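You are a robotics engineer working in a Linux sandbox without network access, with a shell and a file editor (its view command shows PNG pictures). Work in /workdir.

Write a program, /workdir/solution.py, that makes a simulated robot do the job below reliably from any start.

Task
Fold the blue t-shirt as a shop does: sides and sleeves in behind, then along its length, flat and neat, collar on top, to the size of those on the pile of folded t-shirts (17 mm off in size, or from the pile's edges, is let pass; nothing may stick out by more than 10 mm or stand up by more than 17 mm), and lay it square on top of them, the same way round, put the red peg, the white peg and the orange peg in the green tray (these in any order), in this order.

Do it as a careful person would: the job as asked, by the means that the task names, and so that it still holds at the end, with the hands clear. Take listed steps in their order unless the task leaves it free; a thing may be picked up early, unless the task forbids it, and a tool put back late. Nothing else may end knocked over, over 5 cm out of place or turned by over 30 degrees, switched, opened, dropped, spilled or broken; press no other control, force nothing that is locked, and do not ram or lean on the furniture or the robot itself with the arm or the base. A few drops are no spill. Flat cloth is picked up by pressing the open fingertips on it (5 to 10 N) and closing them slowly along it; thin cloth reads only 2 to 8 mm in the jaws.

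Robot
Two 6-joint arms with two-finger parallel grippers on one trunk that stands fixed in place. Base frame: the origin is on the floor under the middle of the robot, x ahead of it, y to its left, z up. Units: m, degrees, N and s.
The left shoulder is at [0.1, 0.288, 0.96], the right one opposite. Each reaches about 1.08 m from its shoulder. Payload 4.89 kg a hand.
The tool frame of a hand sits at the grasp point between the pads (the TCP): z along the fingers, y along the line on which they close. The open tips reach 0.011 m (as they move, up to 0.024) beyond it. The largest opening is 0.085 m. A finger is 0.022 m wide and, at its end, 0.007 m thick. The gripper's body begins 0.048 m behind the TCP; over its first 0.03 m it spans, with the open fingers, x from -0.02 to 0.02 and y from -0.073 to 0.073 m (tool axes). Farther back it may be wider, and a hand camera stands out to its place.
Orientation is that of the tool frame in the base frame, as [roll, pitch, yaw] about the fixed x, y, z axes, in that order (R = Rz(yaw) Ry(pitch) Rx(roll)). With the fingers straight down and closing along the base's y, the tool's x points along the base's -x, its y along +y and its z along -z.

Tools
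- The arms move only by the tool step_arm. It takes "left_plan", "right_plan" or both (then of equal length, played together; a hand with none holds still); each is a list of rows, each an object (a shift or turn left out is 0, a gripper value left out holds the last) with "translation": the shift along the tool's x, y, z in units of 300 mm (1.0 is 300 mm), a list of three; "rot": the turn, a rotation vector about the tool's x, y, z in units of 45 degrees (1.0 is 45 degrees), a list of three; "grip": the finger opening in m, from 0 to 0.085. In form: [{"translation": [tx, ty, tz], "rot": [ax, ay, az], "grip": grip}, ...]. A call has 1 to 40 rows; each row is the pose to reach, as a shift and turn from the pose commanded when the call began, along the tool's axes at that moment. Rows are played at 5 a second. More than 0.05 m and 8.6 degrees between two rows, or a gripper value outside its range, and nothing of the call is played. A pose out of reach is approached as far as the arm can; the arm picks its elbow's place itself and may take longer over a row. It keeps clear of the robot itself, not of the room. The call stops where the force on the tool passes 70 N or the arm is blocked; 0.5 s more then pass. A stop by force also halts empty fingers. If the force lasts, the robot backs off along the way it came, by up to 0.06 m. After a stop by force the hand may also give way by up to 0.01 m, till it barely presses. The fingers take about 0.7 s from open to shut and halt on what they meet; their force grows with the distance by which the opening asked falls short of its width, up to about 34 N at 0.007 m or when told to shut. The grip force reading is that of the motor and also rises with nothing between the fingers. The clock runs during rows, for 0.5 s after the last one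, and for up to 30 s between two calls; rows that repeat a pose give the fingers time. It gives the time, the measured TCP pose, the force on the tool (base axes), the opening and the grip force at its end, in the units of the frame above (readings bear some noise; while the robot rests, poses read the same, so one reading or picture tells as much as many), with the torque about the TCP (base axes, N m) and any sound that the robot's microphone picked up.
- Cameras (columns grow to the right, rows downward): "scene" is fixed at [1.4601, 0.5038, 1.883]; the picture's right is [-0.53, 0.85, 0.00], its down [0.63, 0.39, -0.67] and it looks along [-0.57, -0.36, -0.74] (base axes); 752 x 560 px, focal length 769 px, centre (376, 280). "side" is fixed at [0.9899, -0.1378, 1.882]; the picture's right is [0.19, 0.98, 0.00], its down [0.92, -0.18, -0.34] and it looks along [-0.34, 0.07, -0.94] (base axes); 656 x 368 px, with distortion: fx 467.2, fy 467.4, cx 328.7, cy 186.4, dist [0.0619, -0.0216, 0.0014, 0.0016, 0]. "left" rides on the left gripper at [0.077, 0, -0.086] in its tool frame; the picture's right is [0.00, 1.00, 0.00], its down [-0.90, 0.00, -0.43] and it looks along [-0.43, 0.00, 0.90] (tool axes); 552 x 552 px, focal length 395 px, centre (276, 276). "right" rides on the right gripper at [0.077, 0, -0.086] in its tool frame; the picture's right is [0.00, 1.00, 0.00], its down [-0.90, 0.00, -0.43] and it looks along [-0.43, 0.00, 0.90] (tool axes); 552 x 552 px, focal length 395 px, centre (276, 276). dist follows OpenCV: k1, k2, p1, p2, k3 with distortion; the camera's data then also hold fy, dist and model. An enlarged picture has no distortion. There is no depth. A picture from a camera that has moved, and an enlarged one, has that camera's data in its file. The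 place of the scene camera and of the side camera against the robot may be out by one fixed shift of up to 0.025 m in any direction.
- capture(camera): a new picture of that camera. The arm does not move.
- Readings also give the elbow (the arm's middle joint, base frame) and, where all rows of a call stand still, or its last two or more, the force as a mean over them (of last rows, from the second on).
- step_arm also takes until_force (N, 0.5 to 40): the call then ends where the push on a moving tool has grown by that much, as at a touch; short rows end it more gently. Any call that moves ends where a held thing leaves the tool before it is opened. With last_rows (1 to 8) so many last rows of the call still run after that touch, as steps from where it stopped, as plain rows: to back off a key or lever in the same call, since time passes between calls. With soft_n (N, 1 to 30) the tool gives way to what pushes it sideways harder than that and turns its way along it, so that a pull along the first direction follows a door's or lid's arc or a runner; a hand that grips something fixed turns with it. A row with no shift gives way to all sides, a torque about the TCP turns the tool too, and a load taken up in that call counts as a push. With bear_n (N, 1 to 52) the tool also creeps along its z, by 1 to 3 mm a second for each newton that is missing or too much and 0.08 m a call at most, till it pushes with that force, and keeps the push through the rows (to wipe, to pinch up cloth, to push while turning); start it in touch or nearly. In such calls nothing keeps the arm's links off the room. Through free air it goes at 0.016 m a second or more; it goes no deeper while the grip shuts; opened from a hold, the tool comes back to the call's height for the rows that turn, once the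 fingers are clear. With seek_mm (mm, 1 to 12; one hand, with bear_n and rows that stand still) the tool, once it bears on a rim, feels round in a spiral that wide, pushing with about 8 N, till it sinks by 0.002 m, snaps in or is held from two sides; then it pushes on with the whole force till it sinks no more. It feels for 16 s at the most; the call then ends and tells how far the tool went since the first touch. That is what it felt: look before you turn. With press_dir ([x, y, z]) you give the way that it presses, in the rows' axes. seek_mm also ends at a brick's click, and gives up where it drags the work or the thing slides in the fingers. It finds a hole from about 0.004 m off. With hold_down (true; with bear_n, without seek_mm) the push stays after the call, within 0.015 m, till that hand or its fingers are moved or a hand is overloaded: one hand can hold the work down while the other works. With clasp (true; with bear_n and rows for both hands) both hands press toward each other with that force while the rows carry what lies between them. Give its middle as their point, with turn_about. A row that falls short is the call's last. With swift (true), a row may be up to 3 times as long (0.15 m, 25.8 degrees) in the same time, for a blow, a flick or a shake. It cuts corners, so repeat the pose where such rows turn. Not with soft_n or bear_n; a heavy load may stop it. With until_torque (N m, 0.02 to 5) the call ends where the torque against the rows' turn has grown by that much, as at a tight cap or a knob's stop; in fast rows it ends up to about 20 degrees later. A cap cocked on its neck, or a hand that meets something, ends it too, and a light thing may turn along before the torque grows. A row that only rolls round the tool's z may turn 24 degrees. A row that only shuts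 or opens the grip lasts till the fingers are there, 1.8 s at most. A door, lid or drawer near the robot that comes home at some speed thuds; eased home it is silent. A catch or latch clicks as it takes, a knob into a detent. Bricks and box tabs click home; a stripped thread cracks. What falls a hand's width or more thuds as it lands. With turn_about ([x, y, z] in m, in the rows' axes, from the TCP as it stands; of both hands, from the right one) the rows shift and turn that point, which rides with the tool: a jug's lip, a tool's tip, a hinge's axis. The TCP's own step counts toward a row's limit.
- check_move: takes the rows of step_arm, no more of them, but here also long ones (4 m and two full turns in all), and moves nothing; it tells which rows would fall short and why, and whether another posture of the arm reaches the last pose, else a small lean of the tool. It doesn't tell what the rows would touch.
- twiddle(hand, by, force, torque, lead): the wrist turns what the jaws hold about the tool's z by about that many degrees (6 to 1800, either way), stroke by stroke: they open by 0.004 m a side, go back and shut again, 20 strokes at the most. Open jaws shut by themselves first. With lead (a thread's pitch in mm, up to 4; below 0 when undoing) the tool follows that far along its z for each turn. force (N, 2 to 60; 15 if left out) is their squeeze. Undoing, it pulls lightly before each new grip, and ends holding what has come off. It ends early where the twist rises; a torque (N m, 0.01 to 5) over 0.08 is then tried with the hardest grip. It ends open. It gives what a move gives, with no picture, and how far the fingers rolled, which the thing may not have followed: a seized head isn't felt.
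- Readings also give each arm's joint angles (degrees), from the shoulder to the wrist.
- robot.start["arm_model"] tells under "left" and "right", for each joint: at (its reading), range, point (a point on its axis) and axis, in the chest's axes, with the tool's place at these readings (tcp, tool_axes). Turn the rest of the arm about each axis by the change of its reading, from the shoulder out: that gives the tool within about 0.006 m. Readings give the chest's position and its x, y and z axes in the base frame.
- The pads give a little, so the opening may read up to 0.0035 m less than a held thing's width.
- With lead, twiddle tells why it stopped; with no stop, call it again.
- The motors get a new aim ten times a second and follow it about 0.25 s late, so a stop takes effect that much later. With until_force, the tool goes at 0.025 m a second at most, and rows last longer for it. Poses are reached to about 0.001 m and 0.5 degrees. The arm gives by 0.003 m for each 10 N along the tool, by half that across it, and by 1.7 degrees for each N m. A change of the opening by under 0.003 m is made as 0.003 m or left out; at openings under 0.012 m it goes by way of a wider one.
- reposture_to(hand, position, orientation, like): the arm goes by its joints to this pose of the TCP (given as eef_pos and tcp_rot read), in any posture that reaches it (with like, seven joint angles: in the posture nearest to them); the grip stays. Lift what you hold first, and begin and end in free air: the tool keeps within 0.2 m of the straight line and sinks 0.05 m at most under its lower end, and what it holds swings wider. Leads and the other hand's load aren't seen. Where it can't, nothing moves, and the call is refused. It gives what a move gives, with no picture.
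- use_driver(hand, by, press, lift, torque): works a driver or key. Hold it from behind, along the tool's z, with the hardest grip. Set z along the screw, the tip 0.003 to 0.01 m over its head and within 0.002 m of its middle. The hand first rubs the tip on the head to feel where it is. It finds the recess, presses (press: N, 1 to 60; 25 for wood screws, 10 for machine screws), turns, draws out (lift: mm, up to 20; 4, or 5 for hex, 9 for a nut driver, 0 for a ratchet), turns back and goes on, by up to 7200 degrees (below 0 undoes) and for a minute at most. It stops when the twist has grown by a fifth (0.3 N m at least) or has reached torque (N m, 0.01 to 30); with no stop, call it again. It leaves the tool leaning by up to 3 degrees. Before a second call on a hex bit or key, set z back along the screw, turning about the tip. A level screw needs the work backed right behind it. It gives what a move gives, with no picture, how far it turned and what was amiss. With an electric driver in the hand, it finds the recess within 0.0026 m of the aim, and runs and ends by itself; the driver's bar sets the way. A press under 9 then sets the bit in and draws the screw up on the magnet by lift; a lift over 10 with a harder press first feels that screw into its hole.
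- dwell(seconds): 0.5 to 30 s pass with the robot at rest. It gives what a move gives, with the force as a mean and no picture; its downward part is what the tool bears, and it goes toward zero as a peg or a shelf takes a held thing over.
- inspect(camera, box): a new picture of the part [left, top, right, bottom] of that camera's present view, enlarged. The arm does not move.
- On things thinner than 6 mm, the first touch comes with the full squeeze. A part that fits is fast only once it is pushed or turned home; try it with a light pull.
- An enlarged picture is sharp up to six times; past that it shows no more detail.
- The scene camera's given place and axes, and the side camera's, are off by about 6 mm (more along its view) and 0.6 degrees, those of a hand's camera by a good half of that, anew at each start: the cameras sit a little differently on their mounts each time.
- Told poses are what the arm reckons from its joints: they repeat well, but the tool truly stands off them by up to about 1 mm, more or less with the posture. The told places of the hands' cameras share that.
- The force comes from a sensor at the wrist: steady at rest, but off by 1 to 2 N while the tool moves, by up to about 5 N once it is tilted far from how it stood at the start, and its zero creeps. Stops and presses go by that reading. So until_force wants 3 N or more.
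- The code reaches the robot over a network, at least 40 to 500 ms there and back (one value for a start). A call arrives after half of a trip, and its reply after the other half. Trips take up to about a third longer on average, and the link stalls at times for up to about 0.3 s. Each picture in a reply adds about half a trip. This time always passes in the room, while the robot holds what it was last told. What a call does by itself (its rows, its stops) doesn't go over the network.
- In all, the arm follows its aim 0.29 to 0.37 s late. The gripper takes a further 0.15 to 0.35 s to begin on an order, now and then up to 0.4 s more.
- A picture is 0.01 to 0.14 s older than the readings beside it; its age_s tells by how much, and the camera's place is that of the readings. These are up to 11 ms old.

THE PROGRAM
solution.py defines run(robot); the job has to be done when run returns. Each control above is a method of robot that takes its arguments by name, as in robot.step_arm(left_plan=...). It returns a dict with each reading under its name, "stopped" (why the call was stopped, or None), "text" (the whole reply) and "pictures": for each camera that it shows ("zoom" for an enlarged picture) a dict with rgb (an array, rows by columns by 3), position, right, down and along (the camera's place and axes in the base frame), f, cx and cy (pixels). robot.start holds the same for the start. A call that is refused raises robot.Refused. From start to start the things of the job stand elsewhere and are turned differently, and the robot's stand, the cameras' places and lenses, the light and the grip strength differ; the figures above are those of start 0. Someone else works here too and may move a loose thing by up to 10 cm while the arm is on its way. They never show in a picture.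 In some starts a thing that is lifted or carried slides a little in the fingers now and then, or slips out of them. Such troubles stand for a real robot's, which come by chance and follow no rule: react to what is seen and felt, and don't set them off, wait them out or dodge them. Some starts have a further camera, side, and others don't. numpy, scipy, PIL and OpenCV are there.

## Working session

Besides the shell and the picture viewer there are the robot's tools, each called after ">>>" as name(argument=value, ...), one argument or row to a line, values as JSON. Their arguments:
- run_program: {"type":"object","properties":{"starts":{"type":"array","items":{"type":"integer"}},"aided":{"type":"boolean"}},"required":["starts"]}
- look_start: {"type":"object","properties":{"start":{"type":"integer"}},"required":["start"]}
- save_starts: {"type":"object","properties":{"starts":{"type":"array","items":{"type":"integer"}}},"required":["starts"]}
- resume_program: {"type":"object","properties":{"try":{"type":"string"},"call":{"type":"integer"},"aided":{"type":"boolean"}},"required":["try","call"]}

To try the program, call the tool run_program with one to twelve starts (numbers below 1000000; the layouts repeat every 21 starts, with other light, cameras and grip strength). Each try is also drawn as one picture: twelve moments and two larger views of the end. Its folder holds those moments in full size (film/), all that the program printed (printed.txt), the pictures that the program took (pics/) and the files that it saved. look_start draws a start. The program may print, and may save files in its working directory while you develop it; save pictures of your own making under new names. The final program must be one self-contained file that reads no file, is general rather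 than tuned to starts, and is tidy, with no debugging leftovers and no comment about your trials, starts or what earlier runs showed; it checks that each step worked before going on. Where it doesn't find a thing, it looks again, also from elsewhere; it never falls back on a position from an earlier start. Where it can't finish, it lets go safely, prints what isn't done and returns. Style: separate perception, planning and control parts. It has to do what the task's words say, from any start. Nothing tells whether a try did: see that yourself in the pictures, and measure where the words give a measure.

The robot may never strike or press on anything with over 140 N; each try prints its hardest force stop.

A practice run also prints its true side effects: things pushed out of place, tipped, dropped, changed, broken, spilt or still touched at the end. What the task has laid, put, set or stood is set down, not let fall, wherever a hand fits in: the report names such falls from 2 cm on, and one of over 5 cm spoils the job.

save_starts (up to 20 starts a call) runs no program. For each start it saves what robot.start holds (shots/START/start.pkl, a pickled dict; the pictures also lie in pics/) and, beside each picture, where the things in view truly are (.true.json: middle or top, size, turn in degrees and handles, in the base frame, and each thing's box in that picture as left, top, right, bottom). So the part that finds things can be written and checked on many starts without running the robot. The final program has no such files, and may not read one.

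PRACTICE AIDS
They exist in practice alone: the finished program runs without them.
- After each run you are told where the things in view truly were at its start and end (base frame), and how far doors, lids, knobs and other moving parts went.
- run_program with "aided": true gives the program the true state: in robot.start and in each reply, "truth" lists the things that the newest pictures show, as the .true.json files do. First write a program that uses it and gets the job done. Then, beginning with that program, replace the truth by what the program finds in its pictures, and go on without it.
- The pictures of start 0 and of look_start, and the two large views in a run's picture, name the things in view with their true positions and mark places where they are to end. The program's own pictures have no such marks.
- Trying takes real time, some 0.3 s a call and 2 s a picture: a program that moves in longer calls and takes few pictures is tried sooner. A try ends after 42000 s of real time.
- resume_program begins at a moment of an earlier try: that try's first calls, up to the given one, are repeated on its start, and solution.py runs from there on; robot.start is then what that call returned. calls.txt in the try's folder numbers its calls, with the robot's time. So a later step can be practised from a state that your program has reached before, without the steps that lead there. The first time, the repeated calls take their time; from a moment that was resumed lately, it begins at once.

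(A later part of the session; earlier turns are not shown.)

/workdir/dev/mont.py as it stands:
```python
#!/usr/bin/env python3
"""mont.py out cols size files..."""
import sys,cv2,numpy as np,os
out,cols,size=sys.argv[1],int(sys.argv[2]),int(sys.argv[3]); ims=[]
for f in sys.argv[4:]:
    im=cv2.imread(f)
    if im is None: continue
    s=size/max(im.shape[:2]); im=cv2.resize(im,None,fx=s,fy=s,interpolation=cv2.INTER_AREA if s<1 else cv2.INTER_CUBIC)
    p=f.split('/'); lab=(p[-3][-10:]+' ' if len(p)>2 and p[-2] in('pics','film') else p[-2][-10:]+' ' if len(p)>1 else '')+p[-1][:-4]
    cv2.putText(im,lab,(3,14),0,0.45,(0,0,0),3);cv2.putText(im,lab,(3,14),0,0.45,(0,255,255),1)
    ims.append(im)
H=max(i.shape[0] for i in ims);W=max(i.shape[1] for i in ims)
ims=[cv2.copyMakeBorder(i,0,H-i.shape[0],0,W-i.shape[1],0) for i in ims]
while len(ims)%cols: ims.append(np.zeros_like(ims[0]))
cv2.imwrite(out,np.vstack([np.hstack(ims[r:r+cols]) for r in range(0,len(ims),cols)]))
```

View /workdir/tmp/a.png

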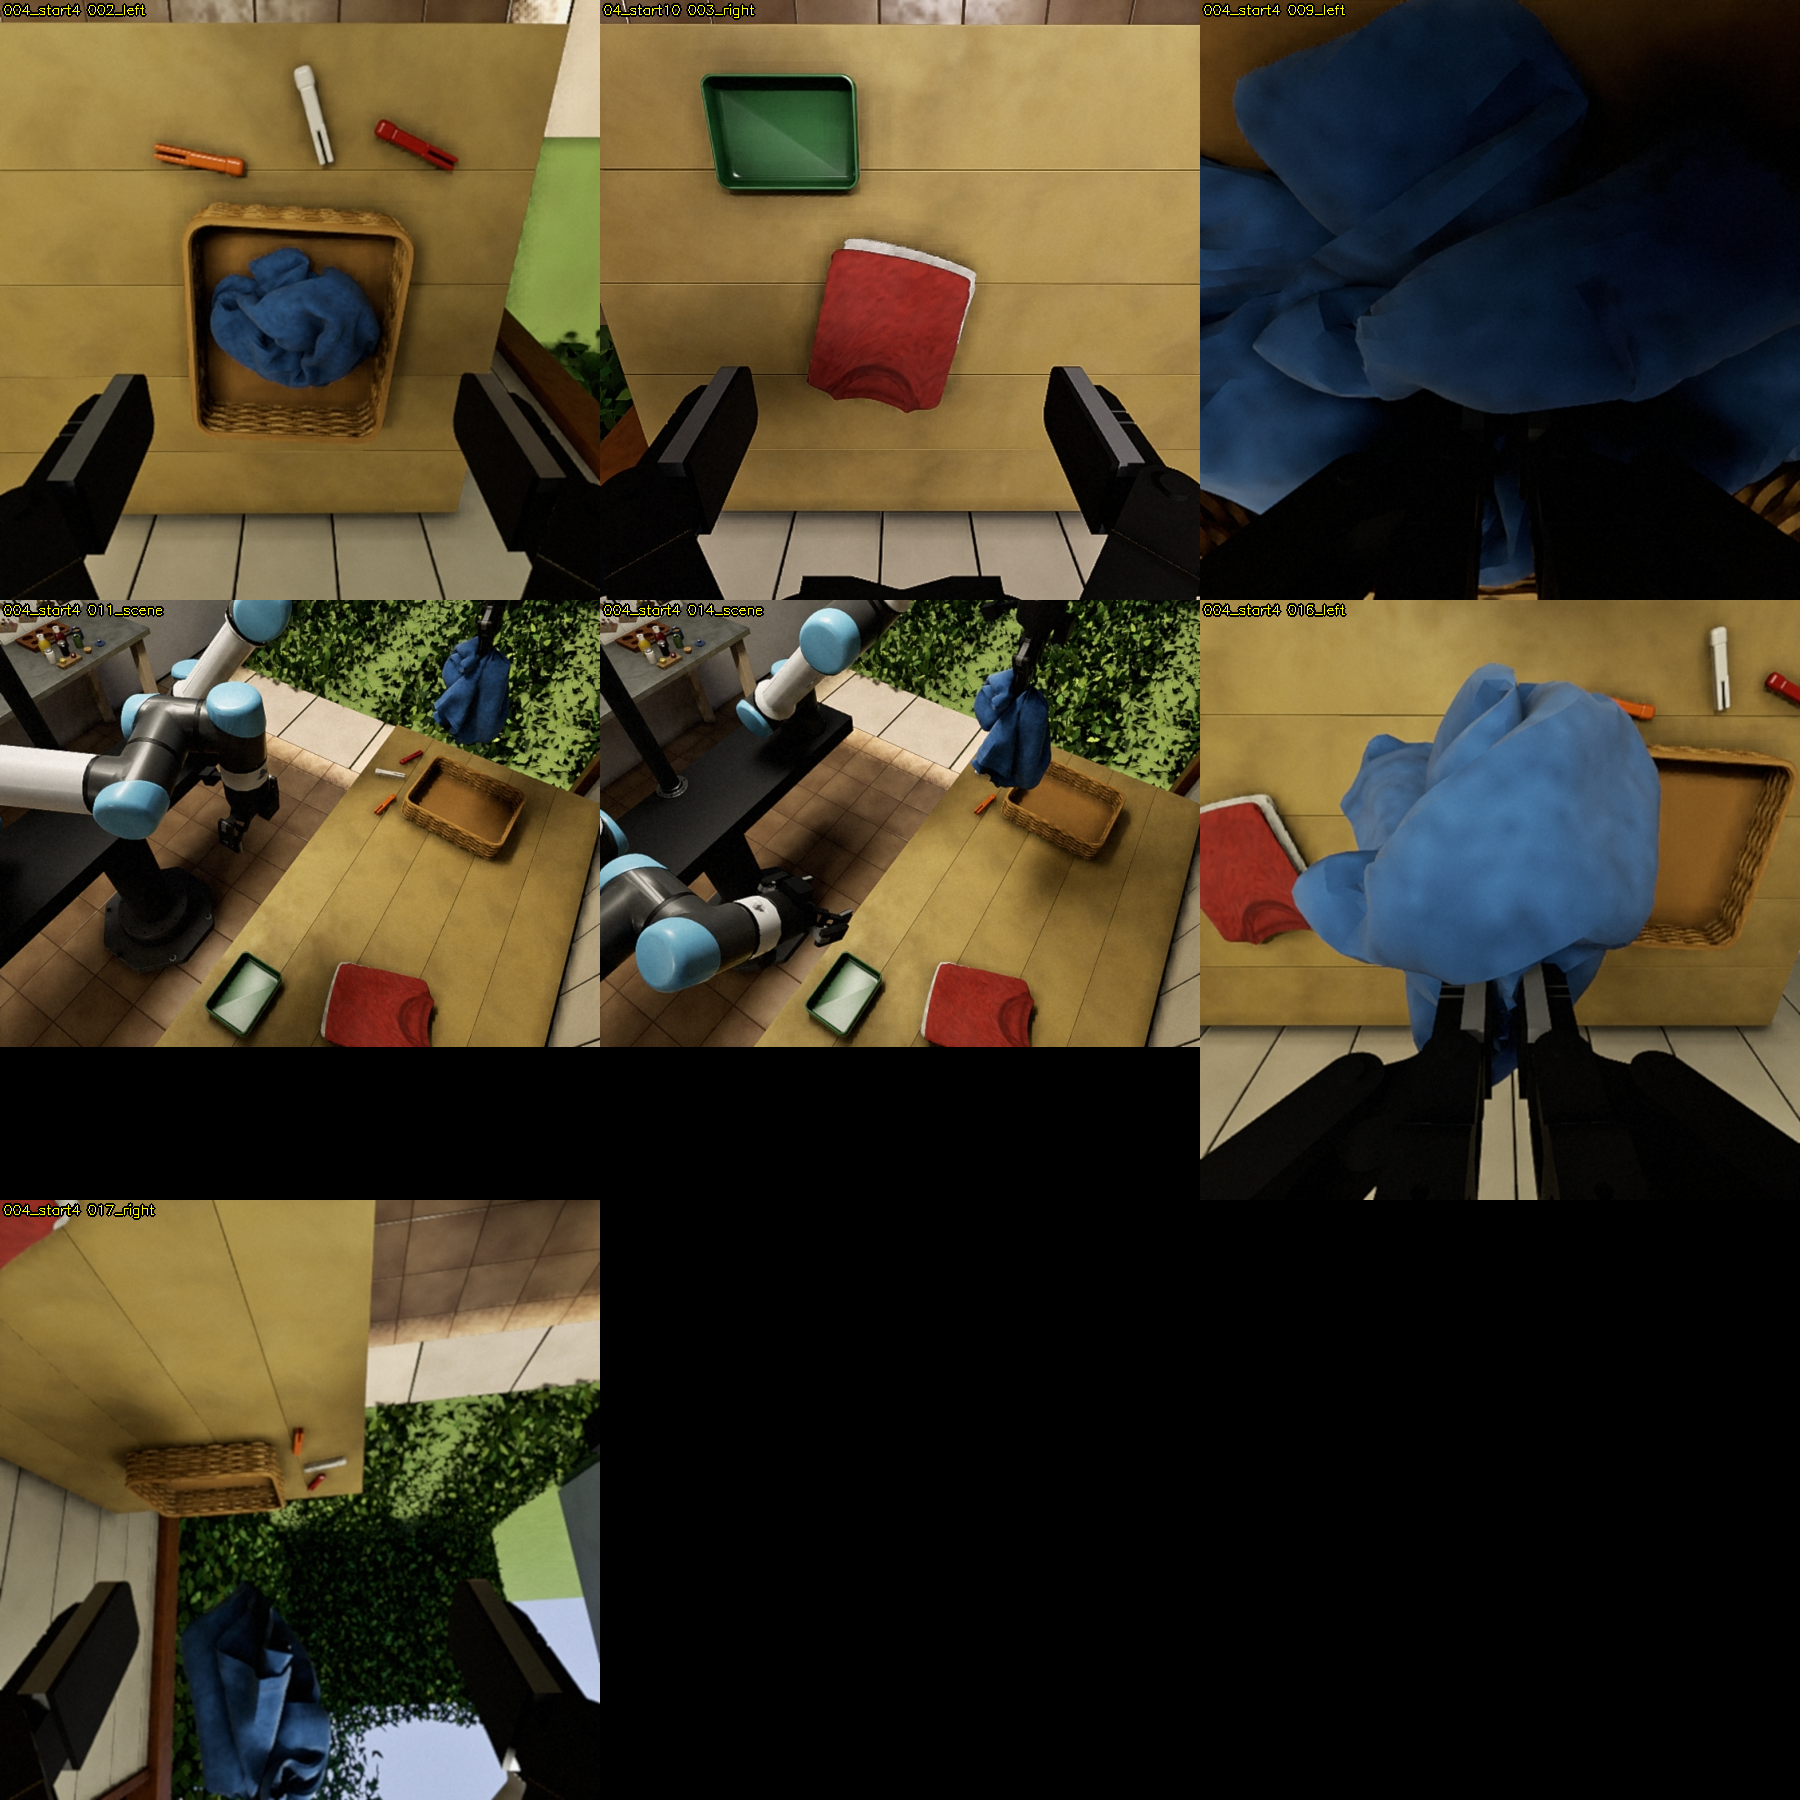

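```bash
cd /workdir
python3 - <<'EOF'
import pickle,numpy as np,json,cv2
np.set_printoptions(precision=4,suppress=True)
for i in (0,5):
  s=pickle.load(open(f'shots/{i}/start.pkl','rb'))
  for h in('left','right'):
    m=s['arm_model'][h]; P=np.array(m['point']);A=np.array(m['axis']);t=np.array(m['tcp'])
    n=A[1]
    def inplane(v): return v-n*(v@n)
    print(h,'base',P[0],'upper',np.linalg.norm(inplane(P[3]-P[1])),'fore',np.linalg.norm(inplane(P[4]-P[3])),'off',(P[6]-P[0])@n,'d5',np.linalg.norm(inplane(P[6]-P[4])),'tool',np.linalg.norm(t-P[6]),'sh',inplane(P[1]-P[0]), m['at'],A[5],A[6])
def ortho(p,rgb,z,x0,x1,y0,y1,res):
    X,Y=np.meshgrid(np.arange(x1,x0,-res),np.arange(y1,y0,-res),indexing='ij')
    d=np.stack([X,Y,np.full_like(X,z)],-1)-p['position']
    w=d@np.array(p['along'])
    u=p['cx']+p['f']*(d@np.array(p['right']))/w; v=p['cy']+p['f']*(d@np.array(p['down']))/w
    return cv2.remap(rgb,u.astype('f4'),v.astype('f4'),cv2.INTER_LINEAR)
out=[]
for run,ty in(('004_start10',-0.39),('004_start1',-0.74)):
  ims=[]
  for n in('002_left','003_right'):
    p=json.load(open(f'runs/{run}/pics/{n}.json')); rgb=cv2.imread(f'runs/{run}/pics/{n}.png')
    ims.append(ortho(p,rgb,0.74,0.5,1.3,ty-0.4,ty+1.2,0.001))
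  o=np.hstack([ims[0][:,:750],ims[1][:,750:]])
  for x in np.arange(0.5,1.3,0.1): cv2.putText(o,f'{x:.1f}',(0,int((1.3-x)*1000)),0,0.5,(255,255,0),1); cv2.line(o,(0,int((1.3-x)*1000)),(1600,int((1.3-x)*1000)),(255,255,0),1)
  for y in np.arange(-0.4,1.2,0.1): cv2.putText(o,f'{y:+.1f}',(int((1.2-y)*1000),790),0,0.5,(255,255,0),1); cv2.line(o,(int((1.2-y)*1000),0),(int((1.2-y)*1000),800),(255,255,0),1)
  out.append(o)
cv2.imwrite('tmp/a.png',cv2.resize(np.vstack(out),None,fx=0.7,fy=0.7,interpolation=cv2.INTER_AREA))
EOF
```

```text
left base [0.06 0.42 0.  ] upper 0.4249890332270196 fore 0.39202319769223937 off -0.13403048999999997 d5 0.14135650208677983 tool 0.14210035186444825 sh [-0. -0.  0.] [-16.9, 11.67, 0.0, 90.63, 102.38, 89.95, -16.84] [0.9568 0.2907 0.0015] [-0.0017  0.0004  1.    ]
right base [ 0.06 -0.42  0.  ] upper 0.4249832715556184 fore 0.3920402527781715 off 0.1339621 d5 0.14138890074809854 tool 0.14210007037295935 sh [-0. -0.  0.] [16.41, 9.21, 0.0, 97.61, 106.88, 89.99, 16.47] [-0.9593 -0.2825 -0.001 ] [ 0.0009  0.0005 -1.    ]
left base [0.06 0.42 0.  ] upper 0.42499488127042045 fore 0.39202455090601096 off -0.13403045 d5 0.1414142892093431 tool 0.14200003521126325 sh [ 0. -0.  0.] [8.22, 18.0, 0.0, 84.35, 102.34, 89.98, 8.27] [ 0.9897 -0.143  -0.0002] [0.0003 0.0003 1.    ]
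right base [ 0.06 -0.42  0.  ] upper 0.4250113601670207 fore 0.392031196806363 off 0.13392832000000002 d5 0.14144179752127073 tool 0.14200007042251778 sh [ 0. -0.  0.] [11.66, 2.52, 0.0, 96.59, 99.18, 90.0, 11.65] [-0.9794 -0.2021 -0.0011] [ 0.0011  0.0002 -1.    ]
```

View /workdir/tmp/a.png

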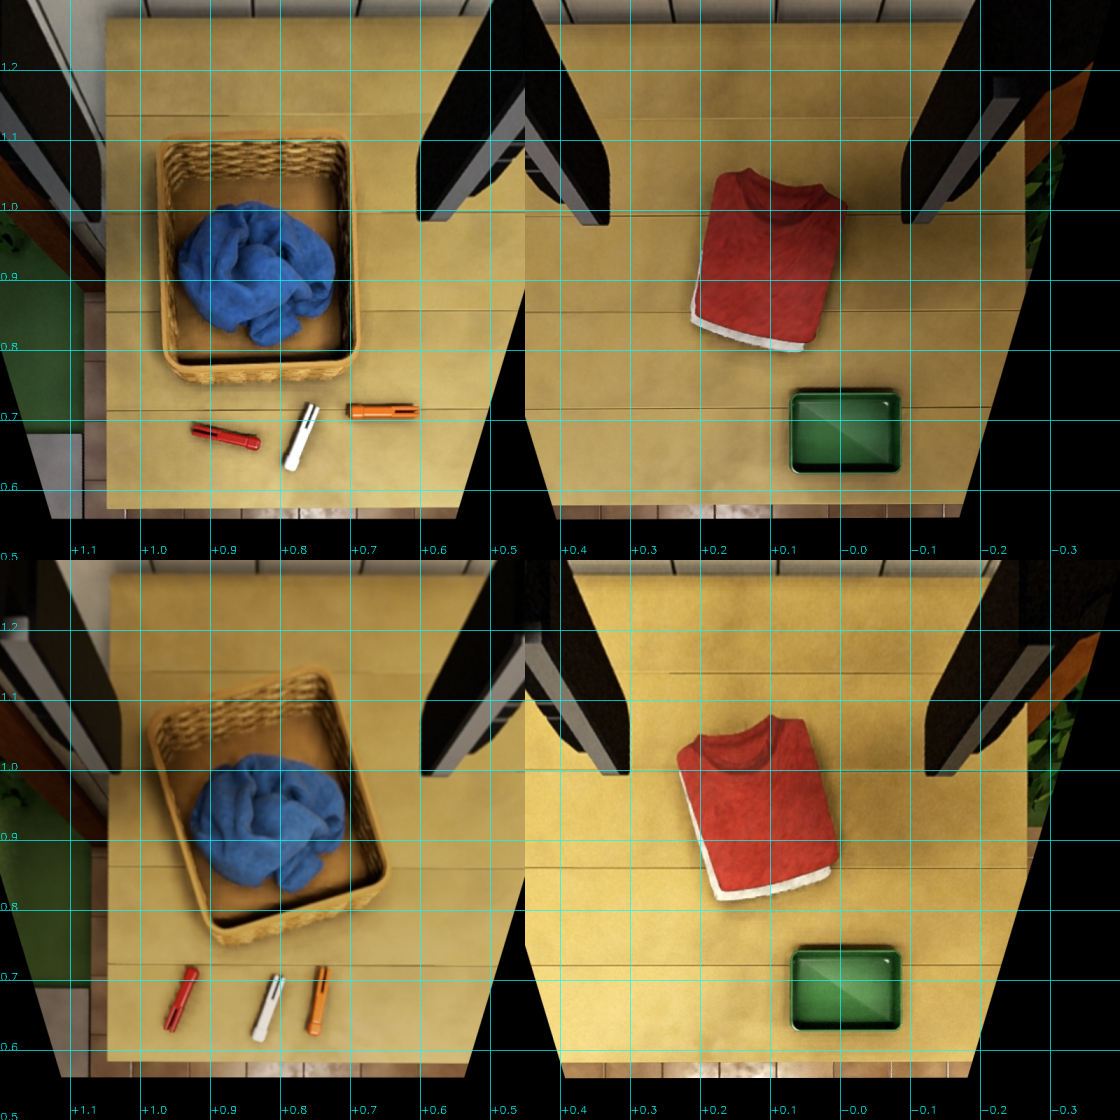

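```bash
cd /workdir/dev; cat > base.py <<'EOF'
import time, pickle, json
import numpy as np, cv2
from scipy import ndimage as ndi
from scipy.spatial.transform import Rotation as Rot
np.set_printoptions(precision=3,suppress=True,linewidth=200)
HANDS=("left","right")
OTHER={"left":"right","right":"left"}
BASE={"left":np.array([0.06,0.42,0.96]),"right":np.array([0.06,-0.42,0.96])}
OFF={"left":-0.134,"right":0.134}
_log=None
def log(*a):
    global _log
    if _log is None: _log=open('log.txt','w')
    print(*a,file=_log,flush=True)
def wrap(a,m=360): return (a+m/2)%m-m/2
def unit(deg): return np.array([np.cos(np.radians(deg)),np.sin(np.radians(deg))])
def heading(v): return np.degrees(np.arctan2(v[1],v[0]))
def P(xy,z,yaw=0,lean=0,side=0): return np.array([xy[0],xy[1],z,yaw,lean,side],float)
def rot(q): return Rot.from_euler('ZYX',[q[3],-q[4],q[5]],degrees=True).as_matrix()@np.diag([-1.,1,-1])
def ik(h,q):
    """returns stretch (m, <=0.817), roll joint, wrist bend, wrist1 pos"""
    R=rot(q); z=R[:,2]; W=q[:3]-0.242*z-BASE[h]
    r=np.hypot(W[0],W[1])
    psi=np.arctan2(W[1],W[0])-np.arcsin(np.clip(OFF[h]/r,-1,1))
    n=np.array([-np.sin(psi),np.cos(psi),0]); a=np.cross(z,n); s=np.linalg.norm(a); a/=s
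    w1=W-0.1*a-OFF[h]*n
    roll=np.degrees(np.arctan2(R[:,1]@a,-R[:,0]@a))
    return np.linalg.norm(w1),roll,np.degrees(np.arcsin(min(1,s))),w1+BASE[h]
def ok(h,q,D=0.808):
    d,roll,b,w1=ik(h,q)
    return 0.25<d<D and abs(roll)<172 and b>20
def outward(h,xy): return heading(np.array(xy[:2])-BASE[h][:2])

class Cam:
    def __init__(s,p):
        s.rgb=p['rgb']; s.pos=np.array(p['position']); s.A=np.array([p['right'],p['down'],p['along']]); s.f=p['f']; s.c=np.array([p['cx'],p['cy']])
    def project(s,X):
        d=(np.asarray(X)-s.pos)@s.A.T
        return s.c+s.f*d[...,:2]/np.maximum(d[...,2:],1e-6)
    def ray(s,uv):
        uv=np.asarray(uv,float)
        return np.concatenate([(uv-s.c)/s.f,np.ones(uv.shape[:-1]+(1,))],-1)@s.A
    def onplane(s,uv,z):
        d=s.ray(uv); return s.pos+d*((z-s.pos[2])/d[...,2:])

class Bot:
    def __init__(s,robot):
        s.r=robot; s.last=robot.start; s.q={}; s.t0=time.time(); s.truth={t['name']:t for t in robot.start.get('truth',[])}
        s.ncall=0
        for h in HANDS: s.sync(h)
    def measured(s,h):
        R=Rot.from_euler('xyz',s.last[h+'_tcp_rot'],degrees=True).as_matrix()@np.diag([-1.,1,-1])
        y,p,r=Rot.from_matrix(R).as_euler('ZYX',degrees=True)
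        pos=s.last[h+'_eef_pos']
        ref=s.q[h][3] if h in s.q else outward(h,pos)
        return P(pos,pos[2],ref+wrap(y-ref),-p,r)
    def sync(s,h): s.q[h]=s.measured(h)
    def width(s,h): return s.last[h+'_gripper_width']
    def force(s,h): return np.array(s.last[h+'_wrist_force'])
    def rows(s,h,Q,G):
        q0=s.q[h]; R0=rot(q0); out=[]
        for i,q in enumerate(Q):
            row={'translation':(R0.T@(q[:3]-q0[:3])/0.3).tolist(),'rot':(Rot.from_matrix(R0.T@rot(q)).as_rotvec(degrees=True)/45).tolist()}
            if G is not None and G[i] is not None: row['grip']=float(G[i])
            out.append(row)
        return out
    def play(s,plans,grips={},**kw):
        n=len(next(iter(plans.values())))
        for h,Q in plans.items():
            bad=[i for i,q in enumerate(Q) if not ok(h,q,0.815)]
            if bad: log('  !! unreachable',h,bad,Q[bad[0]],ik(h,Q[bad[0]])[:3])
        for k in range(0,n,40):
            args={h+'_plan':s.rows(h,Q[k:k+40],grips[h][k:k+40] if h in grips else None) for h,Q in plans.items()}
            t=time.time(); c=s.last['clock']
            s.last=s.r.step_arm(**args,**kw); s.ncall+=1
            short=False
            for h,Q in plans.items():
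                s.q[h]=np.array(Q[min(k+40,n)-1])
                m=s.measured(h); e=np.linalg.norm(m[:3]-s.q[h][:3])
                log(f"  #{s.ncall} t={s.last['clock']:.1f}(+{s.last['clock']-c:.1f},{min(40,n-k)}r) real {time.time()-s.t0:.0f}(+{time.time()-t:.0f}) {h[0]} {m} err {e*1000:.1f} F {s.force(h)} w {s.width(h)} gf {s.last[h+'_grip_force']} {s.last['stopped'] or ''} {s.last.get('sound','')}")
                if s.last['stopped'] or e>0.012 or 'bear_n' in kw: s.sync(h); short=True
            if short: break
        return s.last
    def path(s,ways,step=0.045,turn=8.0,hold=0,grip={},**kw):
        """ways: hand -> list of waypoints (same count)"""
        plans={h:[] for h in ways}; cur={h:s.q[h] for h in ways}
        for i in range(len(next(iter(ways.values())))):
            n=1
            for h in ways:
                d=ways[h][i]-cur[h]
                n=max(n,int(np.ceil(np.linalg.norm(d[:3])/step-1e-6)),int(np.ceil((np.hypot(d[3],d[4])+abs(d[5]))/turn-1e-6)))
            for h in ways:
                plans[h]+=[cur[h]+(ways[h][i]-cur[h])*t for t in np.arange(1,n+1)/n]; cur[h]=ways[h][i]
        for h in ways: plans[h]+=[cur[h]]*hold
        n=len(plans[h])
        return s.play(plans,{h:[g]*n for h,g in grip.items()},**kw)
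    def move(s,left=None,right=None,fast=False,**kw):
        ways={h:(q if isinstance(q,list) else [q]) for h,q in (('left',left),('right',right)) if q is not None}
        if fast: kw=dict(step=0.10,turn=20,swift=True,**kw)
        return s.path(ways,**kw)
    def grip(s,n=1,**ws):
        return s.play({h:[s.q[h]]*n for h in ws},{h:[min(0.085,max(0,s.width(h)+(w-s.width(h))*(i+1)/n)) for i in range(n)] for h,w in ws.items()})
    def cap(s,c,name=None):
        r=s.r.capture(camera=c); s.ncall+=1
        s.truth.update({t['name']:t for t in r.get('truth',[])})
        t=s.truth.get('blue t-shirt')
        if t: log(f'   #{s.ncall} TRUTH',c,name,'own',t['own_corners'],'neck',t['neck'],'open',t['lies_open'],'top',t['top_z'],'centre',t['centre'])
        cam=Cam(r['pictures'][c])
        if name: cv2.imwrite(f'v_{name}.png',cam.rgb[...,::-1])
        return cam
EOF
cat > e2.py <<'EOF'
def run(robot):
    b=Bot(robot); h='right'
    ty=b.truth['peg dish']['top'][1]
    xy=[0.72,ty+0.35]
    for w,lean,yaw in ((0.085,0,0),(0.07,0,0),(0.055,0,0),(0.04,0,0),(0.025,0,0),(0.012,0,0),(0.0,0,0),(0.04,15,0),(0.04,25,0),(0.04,-20,170),(0.04,-35,170),(0.04,-45,170),(0.0,-45,170)):
        log('---',w,lean)
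        b.move(right=P(xy,0.80,yaw,lean),grip={h:w},hold=3,fast=True)
        b.move(right=P(xy,0.770,yaw,lean))
        b.move(right=P(xy,0.73,yaw,lean),step=0.003,until_force=4)
        log(b.last[h+'_eef_pos'],b.last[h+'_joint angles'],ik(h,b.q[h])[:3])
        r=robot.dwell(seconds=0.5); log('dwell',r[h+'_eef_pos'],r[h+'_wrist_force'])
        b.move(right=b.q[h]+[0,0,-0.002,0,0,0],hold=3); log(b.last[h+'_eef_pos'])
        if lean in(25,-45): b.cap('scene'); b.cap('right')
        b.move(right=P(xy,0.80,yaw,lean))
    b.move(right=P(xy,0.85,0,0),grip={h:0.04},fast=True)
    log('grip timing')
    b.grip(right=0); b.grip(right=0.04); b.grip(4,right=0); b.grip(right=0.04)
    b.play({h:[b.q[h]+[0,0,0.0005*i,0,0,0] for i in range(1,9)]},{h:[0.03,0.02,0.01,0,0,0,0,0]})
    log(b.last['text'])
EOF
cat base.py e2.py > ../solution.py
```

```text
(no output)
```

>>> run_program(
  starts=[1],
  aided=true,
)

```text
start 1: the program ran to its end; ended at 113 s after 90 calls; force stops 0; side effects: none; picture: runs/005_start1/film.png
truly, at the start (base frame, m): blue t-shirt middle [0.91, 0.085, 0.775], its own corners (two of the hem, then the upper outer ends) [[0.962, 0.08, 0.747], [0.897, 0.066, 0.747], [0.834, 0.04, 0.747], [0.961, 0.141, 0.747]], the middle of its top edge [0.853, 0.083, 0.768], 20% lying open; red peg middle [0.669, 0.201, 0.748], turned 158.0 degrees; peg dish top [0.68, -0.74, 0.744], turned -90.0 degrees; white peg middle [0.656, 0.079, 0.748], turned -20.0 degrees; orange peg middle [0.666, 0.008, 0.748], turned -10.0 degrees
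truly, at the end (base frame, m): blue t-shirt middle [0.91, 0.085, 0.775], its own corners (two of the hem, then the upper outer ends) [[0.962, 0.08, 0.747], [0.897, 0.066, 0.747], [0.834, 0.04, 0.747], [0.961, 0.141, 0.747]], the middle of its top edge [0.853, 0.083, 0.768], 20% lying open; red peg middle [0.669, 0.201, 0.748], turned 158.0 degrees; peg dish top [0.68, -0.74, 0.744], turned -90.0 degrees; white peg middle [0.656, 0.079, 0.748], turned -20.0 degrees; orange peg middle [0.666, 0.008, 0.748], turned -10.0 degrees; folded white t-shirt middle [0.935, -0.614, 0.75], turned -77.0 degrees; folded red t-shirt middle [0.936, -0.622, 0.771], turned -74.0 degrees; green tray middle [0.68, -0.74, 0.757], turned -90.0 degrees
```

```bash
cd /workdir/runs; d=$(ls -d *_start1 | tail -1); ls $d; grep -v TRUTH $d/log.txt | grep -v ' 0.8 \| 0.77 ' | cut -c1-190 | head -90
```

```text
calls.txt
film
film.png
log.txt
pics
printed.txt
solution.py
--- 0.085 0
  #2 t=2.8(+0.9,1r) real 2(+1) r [ 0.72  -0.389  0.769 -0.1   -0.1    0.   ] err 1.0 F [-0.1 -0.1 -0.7] w 0.0853 gf 0.0  
  #3 t=5.1(+2.3,14r) real 4(+2) r [ 0.72  -0.389  0.751 -0.1   -0.     0.   ] err 20.8 F [-0.5  0.4  0.3] w 0.0853 gf 0.0 stopped in row 9 (right hand): the force on the tool changed by as m
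[0.7204, -0.3893, 0.7508] [-9.0, 41.3, 0.0, 95.7, 137.0, 90.0, -9.0] (np.float64(0.5483724651846331), np.float64(-8.932624331372955), np.float64(90.0))
dwell [0.7205, -0.3893, 0.7508] [-0.4, 0.5, -0.3]
  #4 t=7.6(+2.5,4r) real 6(+1) r [ 0.721 -0.389  0.751  0.    -0.     0.   ] err 2.0 F [-1.5  0.4  4. ] w 0.0853 gf 0.1  
[0.7205, -0.3894, 0.7508]
--- 0.07 0
  #8 t=13.3(+2.0,14r) real 10(+1) r [ 0.72  -0.39   0.756 -0.1   -0.     0.   ] err 25.9 F [-0.3  0.1  0.8] w 0.0704 gf 0.4 stopped in row 7 (right hand): the force on the tool changed by as
[0.7203, -0.39, 0.7559] [-9.1, 40.7, 0.0, 95.7, 136.4, 90.0, -9.0] (np.float64(0.5485666203916605), np.float64(-8.995203354599303), np.float64(90.0))
dwell [0.7202, -0.39, 0.7559] [-0.3, -0.1, 0.2]
  #9 t=15.8(+2.5,4r) real 12(+1) r [ 0.72  -0.39   0.756 -0.1   -0.     0.   ] err 2.0 F [-1.4 -0.2  4.3] w 0.0704 gf 0.1  
[0.7202, -0.39, 0.7559]
--- 0.055 0
  #13 t=21.4(+1.7,14r) real 16(+1) r [ 0.72 -0.39  0.76  0.5  -0.    0.  ] err 29.8 F [-0.7  0.4  0.4] w 0.0551 gf 0.0 stopped in row 6 (right hand): the force on the tool changed by as much
[0.7196, -0.3902, 0.7598] [-9.1, 40.3, 0.0, 95.8, 136.0, 90.0, -9.5] (np.float64(0.5481285901839446), np.float64(-9.622509249003267), np.float64(90.0))
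dwell [0.7196, -0.3902, 0.7598] [-0.2, -0.1, -0.1]
  #14 t=23.9(+2.5,4r) real 18(+1) r [ 0.72 -0.39  0.76  0.4  -0.   -0.1 ] err 2.0 F [-1.5  0.2  4.2] w 0.0551 gf 0.2  
[0.7196, -0.3902, 0.7598]
--- 0.04 0
  #18 t=29.1(+1.6,14r) real 22(+1) r [ 0.72  -0.39   0.762 -0.1   -0.    -0.1  ] err 32.3 F [-0.3 -0.5  0. ] w 0.0405 gf 0.1 stopped in row 5 (right hand): the force on the tool changed by a
[0.7203, -0.3899, 0.7623] [-9.1, 40.1, 0.0, 95.6, 135.7, 90.1, -9.0] (np.float64(0.5490687910333908), np.float64(-8.94954518548579), np.float64(89.9012174261477))
dwell [0.7202, -0.3899, 0.7623] [-0.3, -0.6, -0.4]
  #19 t=31.6(+2.5,4r) real 24(+1) r [ 0.72  -0.39   0.762 -0.1   -0.    -0.1  ] err 2.0 F [-1.3 -0.4  4.2] w 0.0405 gf 0.2  
[0.7202, -0.3899, 0.7623]
--- 0.025 0
  #23 t=36.9(+1.5,14r) real 28(+1) r [ 0.72  -0.39   0.764 -0.1   -0.    -0.1  ] err 33.7 F [-0.3  0.1  0.2] w 0.0252 gf 0.1 stopped in row 4 (right hand): the force on the tool changed by a
[0.7197, -0.3901, 0.7637] [-9.1, 39.9, 0.0, 95.7, 135.6, 90.1, -9.0] (np.float64(0.5485641084852085), np.float64(-8.975405681558147), np.float64(89.90122445762007))
dwell [0.7197, -0.3901, 0.7637] [-0.2, 0.2, -0.1]
  #24 t=39.5(+2.6,4r) real 30(+1) r [ 0.72  -0.39   0.764 -0.1   -0.    -0.1  ] err 2.0 F [-1.6  0.2  4.3] w 0.0252 gf 0.2  
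[0.7198, -0.3902, 0.7637]
--- 0.012 0
  #28 t=44.5(+1.4,14r) real 33(+1) r [ 0.72  -0.39   0.764 -0.1   -0.2    0.3  ] err 34.2 F [-0.4  0.1  0.1] w 0.0122 gf 0.0 stopped in row 4 (right hand): the force on the tool changed by a
[0.7201, -0.39, 0.7642] [-9.2, 39.9, 0.0, 95.5, 135.2, 89.8, -9.1] (np.float64(0.5498349040541896), np.float64(-9.09702570553447), np.float64(89.73539449314701))
dwell [0.7202, -0.39, 0.7642] [-0.3, -0.1, 0.0]
  #29 t=47.0(+2.5,4r) real 35(+1) r [ 0.72  -0.39   0.764 -0.1   -0.1    0.2  ] err 2.0 F [-1.8  0.1  4. ] w 0.0122 gf 0.1  
[0.7201, -0.39, 0.7642]
--- 0.0 0
  #33 t=52.2(+1.5,14r) real 39(+1) r [ 0.72  -0.39   0.764 -0.1    0.2   -0.2  ] err 33.7 F [-0.4  0.1  0.4] w 0.0 gf 19.7 stopped in row 4 (right hand): the force on the tool changed by as 
[0.7199, -0.3897, 0.7637] [-9.0, 39.9, 0.0, 95.8, 135.9, 90.1, -8.9] (np.float64(0.5479181747614532), np.float64(-8.912227319902684), np.float64(89.83339886030554))
dwell [0.7199, -0.3897, 0.7637] [-0.2, 0.0, 0.0]
  #34 t=54.7(+2.5,4r) real 41(+1) r [ 0.72  -0.39   0.764 -0.1    0.1   -0.2  ] err 2.0 F [-1.4  0.   4.3] w 0.0 gf 20.2  
[0.7199, -0.3897, 0.7637]
--- 0.04 15
  #38 t=59.2(+1.3,14r) real 45(+1) r [ 0.72  -0.39   0.764  0.    14.8    0.1  ] err 34.3 F [-0.1 -0.6 -0.7] w 0.0401 gf 0.0 stopped in row 4 (right hand): the force on the tool changed by a
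[0.7202, -0.3902, 0.7643] [-10.1, 38.1, 0.0, 106.9, 159.5, 87.4, -9.7] (np.float64(0.4873145313944148), np.float64(-9.78569211282012), np.float64(87.3304445060525))
dwell [0.7202, -0.3902, 0.7644] [0.2, -0.6, -0.8]
  #39 t=61.8(+2.6,4r) real 46(+1) r [ 0.72  -0.39   0.764  0.    14.8   -0.   ] err 2.0 F [-0.4 -0.3  2.9] w 0.0401 gf 0.4  
[0.7203, -0.3902, 0.7643]
--- 0.04 25
  #43 t=66.3(+1.4,14r) real 50(+1) r [ 0.72  -0.39   0.765  0.    25.2   -0.   ] err 35.0 F [ 0.6 -1.7 -0.5] w 0.0401 gf 0.2 stopped in row 4 (right hand): the force on the tool changed by a
[0.7197, -0.3901, 0.765] [-10.8, 39.2, 0.0, 113.2, 177.2, 85.4, -9.8] (np.float64(0.4507042725767133), np.float64(-9.824058602865252), np.float64(85.40961392074469))
dwell [0.7197, -0.3901, 0.765] [0.1, -1.7, -0.7]
  #44 t=68.8(+2.5,4r) real 52(+1) r [ 0.72  -0.39   0.765  0.    25.3    0.   ] err 2.0 F [-0.1 -1.5  3.2] w 0.0401 gf 0.1  
[0.7197, -0.3901, 0.765]
  #47 t=69.9(+1.1,1r) real 53(+1) r [ 0.719 -0.39   0.799  0.    25.2   -0.   ] err 1.2 F [ 0.9 -1.4 -1.9] w 0.0401 gf 0.1  
--- 0.04 -20
  !! unreachable right [0, 1, 2, 3, 4, 5, 6, 7, 8, 9, 10, 11, 12, 13] [  0.72   -0.39    0.767 170.    -20.      0.   ] (np.float64(0.4705305980261698), np.float64(-179.02958991664207), np.f
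  #50 t=74.6(+1.4,14r) real 56(+1) r [  0.719  -0.388   0.765 166.7   -19.4    -0.2  ] err 34.9 F [ 0.5 -1.  -0.7] w 0.0401 gf 0.2 stopped in row 4 (right hand): the force on the tool change
[0.7194, -0.388, 0.7648] [-8.4, 38.6, 0.0, 109.3, 167.2, 91.4, -175.3] (np.float64(0.4731416439201863), np.float64(-175.3766113367618), np.float64(88.57324927855616))
dwell [0.7194, -0.388, 0.7648] [0.2, -1.1, -1.1]
  !! unreachable right [0, 1, 2, 3] [  0.719  -0.388   0.763 166.7   -19.4    -0.2  ] (np.float64(0.4731461925422476), np.float64(-175.3766113367618), np.float64(88.57324927855616))
  #51 t=77.1(+2.5,4r) real 58(+1) r [  0.72   -0.388   0.765 166.7   -19.4    -0.1  ] err 1.9 F [-0.3 -0.6  2.7] w 0.0401 gf 0.3  
[0.7195, -0.3879, 0.7647]
  #52 t=77.9(+0.8,1r) real 59(+1) r [  0.72   -0.387   0.775 166.7   -19.4    -0.2  ] err 25.4 F [-0.2 -1.1 -1.7] w 0.0401 gf 0.1  
--- 0.04 -35
  #53 t=78.8(+0.9,4r) real 59(+1) r [  0.721  -0.386   0.782 166.6   -23.2    -0.3  ] err 18.5 F [ 0.2 -1.6 -1.6] w 0.0401 gf 0.2  
  !! unreachable right [0, 1] [  0.72   -0.388   0.776 168.3   -29.1    -0.15 ] (np.float64(0.44428790577710786), np.float64(-177.07631912925274), np.float64(88.5235326427865))
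  #54 t=79.7(+0.9,2r) real 60(+1) r [  0.721  -0.385   0.778 166.6   -26.1    -0.3  ] err 9.9 F [ 0.2 -1.7 -1.5] w 0.0401 gf 0.1  
  !! unreachable right [0, 1, 2, 3, 4, 5, 6, 7, 8, 9, 10, 11, 12, 13] [  0.72   -0.39    0.767 170.    -35.      0.   ] (np.float64(0.42997306591872003), np.float64(-179.0608450066037), np.f
  #55 t=81.6(+1.9,14r) real 61(+1) r [  0.719  -0.384   0.765 166.7   -26.     -0.2  ] err 35.5 F [ 0.9 -1.7 -0.4] w 0.0401 gf 0.4 stopped in row 7 (right hand): the force on the tool change
[0.7186, -0.3841, 0.765] [-7.8, 39.7, 0.0, 112.9, 178.6, 92.2, -175.0] (np.float64(0.4525751707175467), np.float64(-175.0280455963769), np.float64(87.77840562811629))
dwell [0.7185, -0.3841, 0.765] [0.6, -1.7, -1.1]
  !! unreachable right [0, 1, 2, 3] [  0.719  -0.384   0.763 166.7   -26.     -0.2  ] (np.float64(0.4526732323018021), np.float64(-175.0280455963769), np.float64(87.77840562811629))
  #56 t=84.1(+2.5,4r) real 63(+1) r [  0.719  -0.384   0.765 166.7   -26.1    -0.1  ] err 1.9 F [ 0.2 -1.1  2.6] w 0.0401 gf 0.9  
[0.7186, -0.384, 0.7649]
  !! unreachable right [0, 1] [  0.719  -0.387   0.782 168.35  -30.5    -0.1  ] (np.float64(0.43942490272563933), np.float64(-177.06254355202933), np.float64(88.3707691479326))
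  #57 t=85.0(+0.9,2r) real 64(+1) r [  0.719  -0.384   0.772 166.8   -28.6    -0.2  ] err 29.0 F [ 0.2 -1.9 -1.9] w 0.0401 gf 0.0  
--- 0.04 -45
  #58 t=85.8(+0.8,4r) real 65(+1) r [  0.72   -0.384   0.778 166.7   -31.9    -0.5  ] err 23.1 F [ 0.5 -1.7 -2. ] w 0.0401 gf 0.2  
  !! unreachable right [0, 1] [  0.72   -0.387   0.774 168.35  -38.45   -0.25 ] (np.float64(0.4240587485338177), np.float64(-177.23160459145365), np.float64(88.05315427054894))
  #59 t=86.7(+0.9,2r) real 65(+1) r [  0.72   -0.383   0.775 166.7   -34.8    -0.5  ] err 8.7 F [ 0.9 -2.2 -1.7] w 0.0401 gf 0.0  
  !! unreachable right [0, 1, 2, 3, 4, 5, 6, 7, 8, 9, 10, 11, 12, 13] [  0.72   -0.39    0.767 170.    -45.      0.   ] (np.float64(0.41628988482481266), np.float64(-179.13430498143362), np.
  #60 t=88.5(+1.8,14r) real 67(+1) r [  0.718  -0.383   0.765 166.8   -34.8    -0.4  ] err 35.5 F [ 0.5 -2.4 -1.3] w 0.0401 gf 0.2 stopped in row 6 (right hand): the force on the tool change
[0.7181, -0.3826, 0.7647] [-7.4, 42.6, 0.0, 116.4, 193.7, 92.9, -175.2] (np.float64(0.43137366399298477), np.float64(-175.22229577163537), np.float64(87.08431116212863))
dwell [0.7181, -0.3827, 0.7647] [0.3, -2.3, -1.5]
  !! unreachable right [0, 1, 2, 3] [  0.718  -0.383   0.763 166.8   -34.8    -0.4  ] (np.float64(0.4316263061100992), np.float64(-175.22229577163537), np.float64(87.08431116212863))
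  #61 t=91.0(+2.5,4r) real 69(+1) r [  0.718  -0.383   0.765 166.8   -34.9    -0.3  ] err 1.9 F [ 0.1 -2.2  2.7] w 0.0401 gf 0.6  
[0.7181, -0.3825, 0.7646]
  !! unreachable right [0, 1] [  0.719  -0.386   0.781 168.4   -39.9    -0.2  ] (np.float64(0.42009682587572617), np.float64(-177.237263799488), np.float64(87.89159551458788))
```

```bash
cd /workdir/runs; d=$(ls -d *_start1 | tail -1); sed -n '/grip timing/,$p' $d/log.txt | cut -c1-190 | head -12; cd ..; dev/mont.py tmp/a.png 2 600 runs/$d/pics/0[1-9]*.png
```

```text
grip timing
  #73 t=103.9(+1.4,1r) real 82(+1) r [ 0.72 -0.39  0.85 -0.1   0.3   0.1 ] err 0.7 F [-0.2  0.  -0.4] w 0.0 gf 21.9  
  #74 t=105.4(+1.5,1r) real 83(+1) r [ 0.72 -0.39  0.85  0.    0.3   0.1 ] err 0.7 F [-0.1 -0.1 -0.4] w 0.0401 gf 0.1  
  #75 t=107.8(+2.4,4r) real 85(+2) r [ 0.72 -0.39  0.85  0.    0.3   0.1 ] err 0.7 F [-0.1  0.1 -0.3] w 0.0 gf 21.5  
  #76 t=109.3(+1.5,1r) real 86(+1) r [ 0.72 -0.39  0.85 -0.1   0.3   0.1 ] err 0.7 F [-0.1 -0.3 -0.3] w 0.0401 gf 0.0  
  #77 t=112.6(+3.3,8r) real 88(+2) r [ 0.72  -0.389  0.854  0.     0.3    0.1  ] err 0.7 F [-0.4  0.  -0.4] w 0.0 gf 22.1  
clock: 112.6
left_eef_pos: [0.5236, 0.2004, 1.1018]
left_tcp_rot: [-179.9, 0.1, 179.9]
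left_wrist_force: [-1.0, -0.8, 0.2]
left_ft_torque: [0.11, -0.14, -0.02]
left_gripper_width: 0.0853
```

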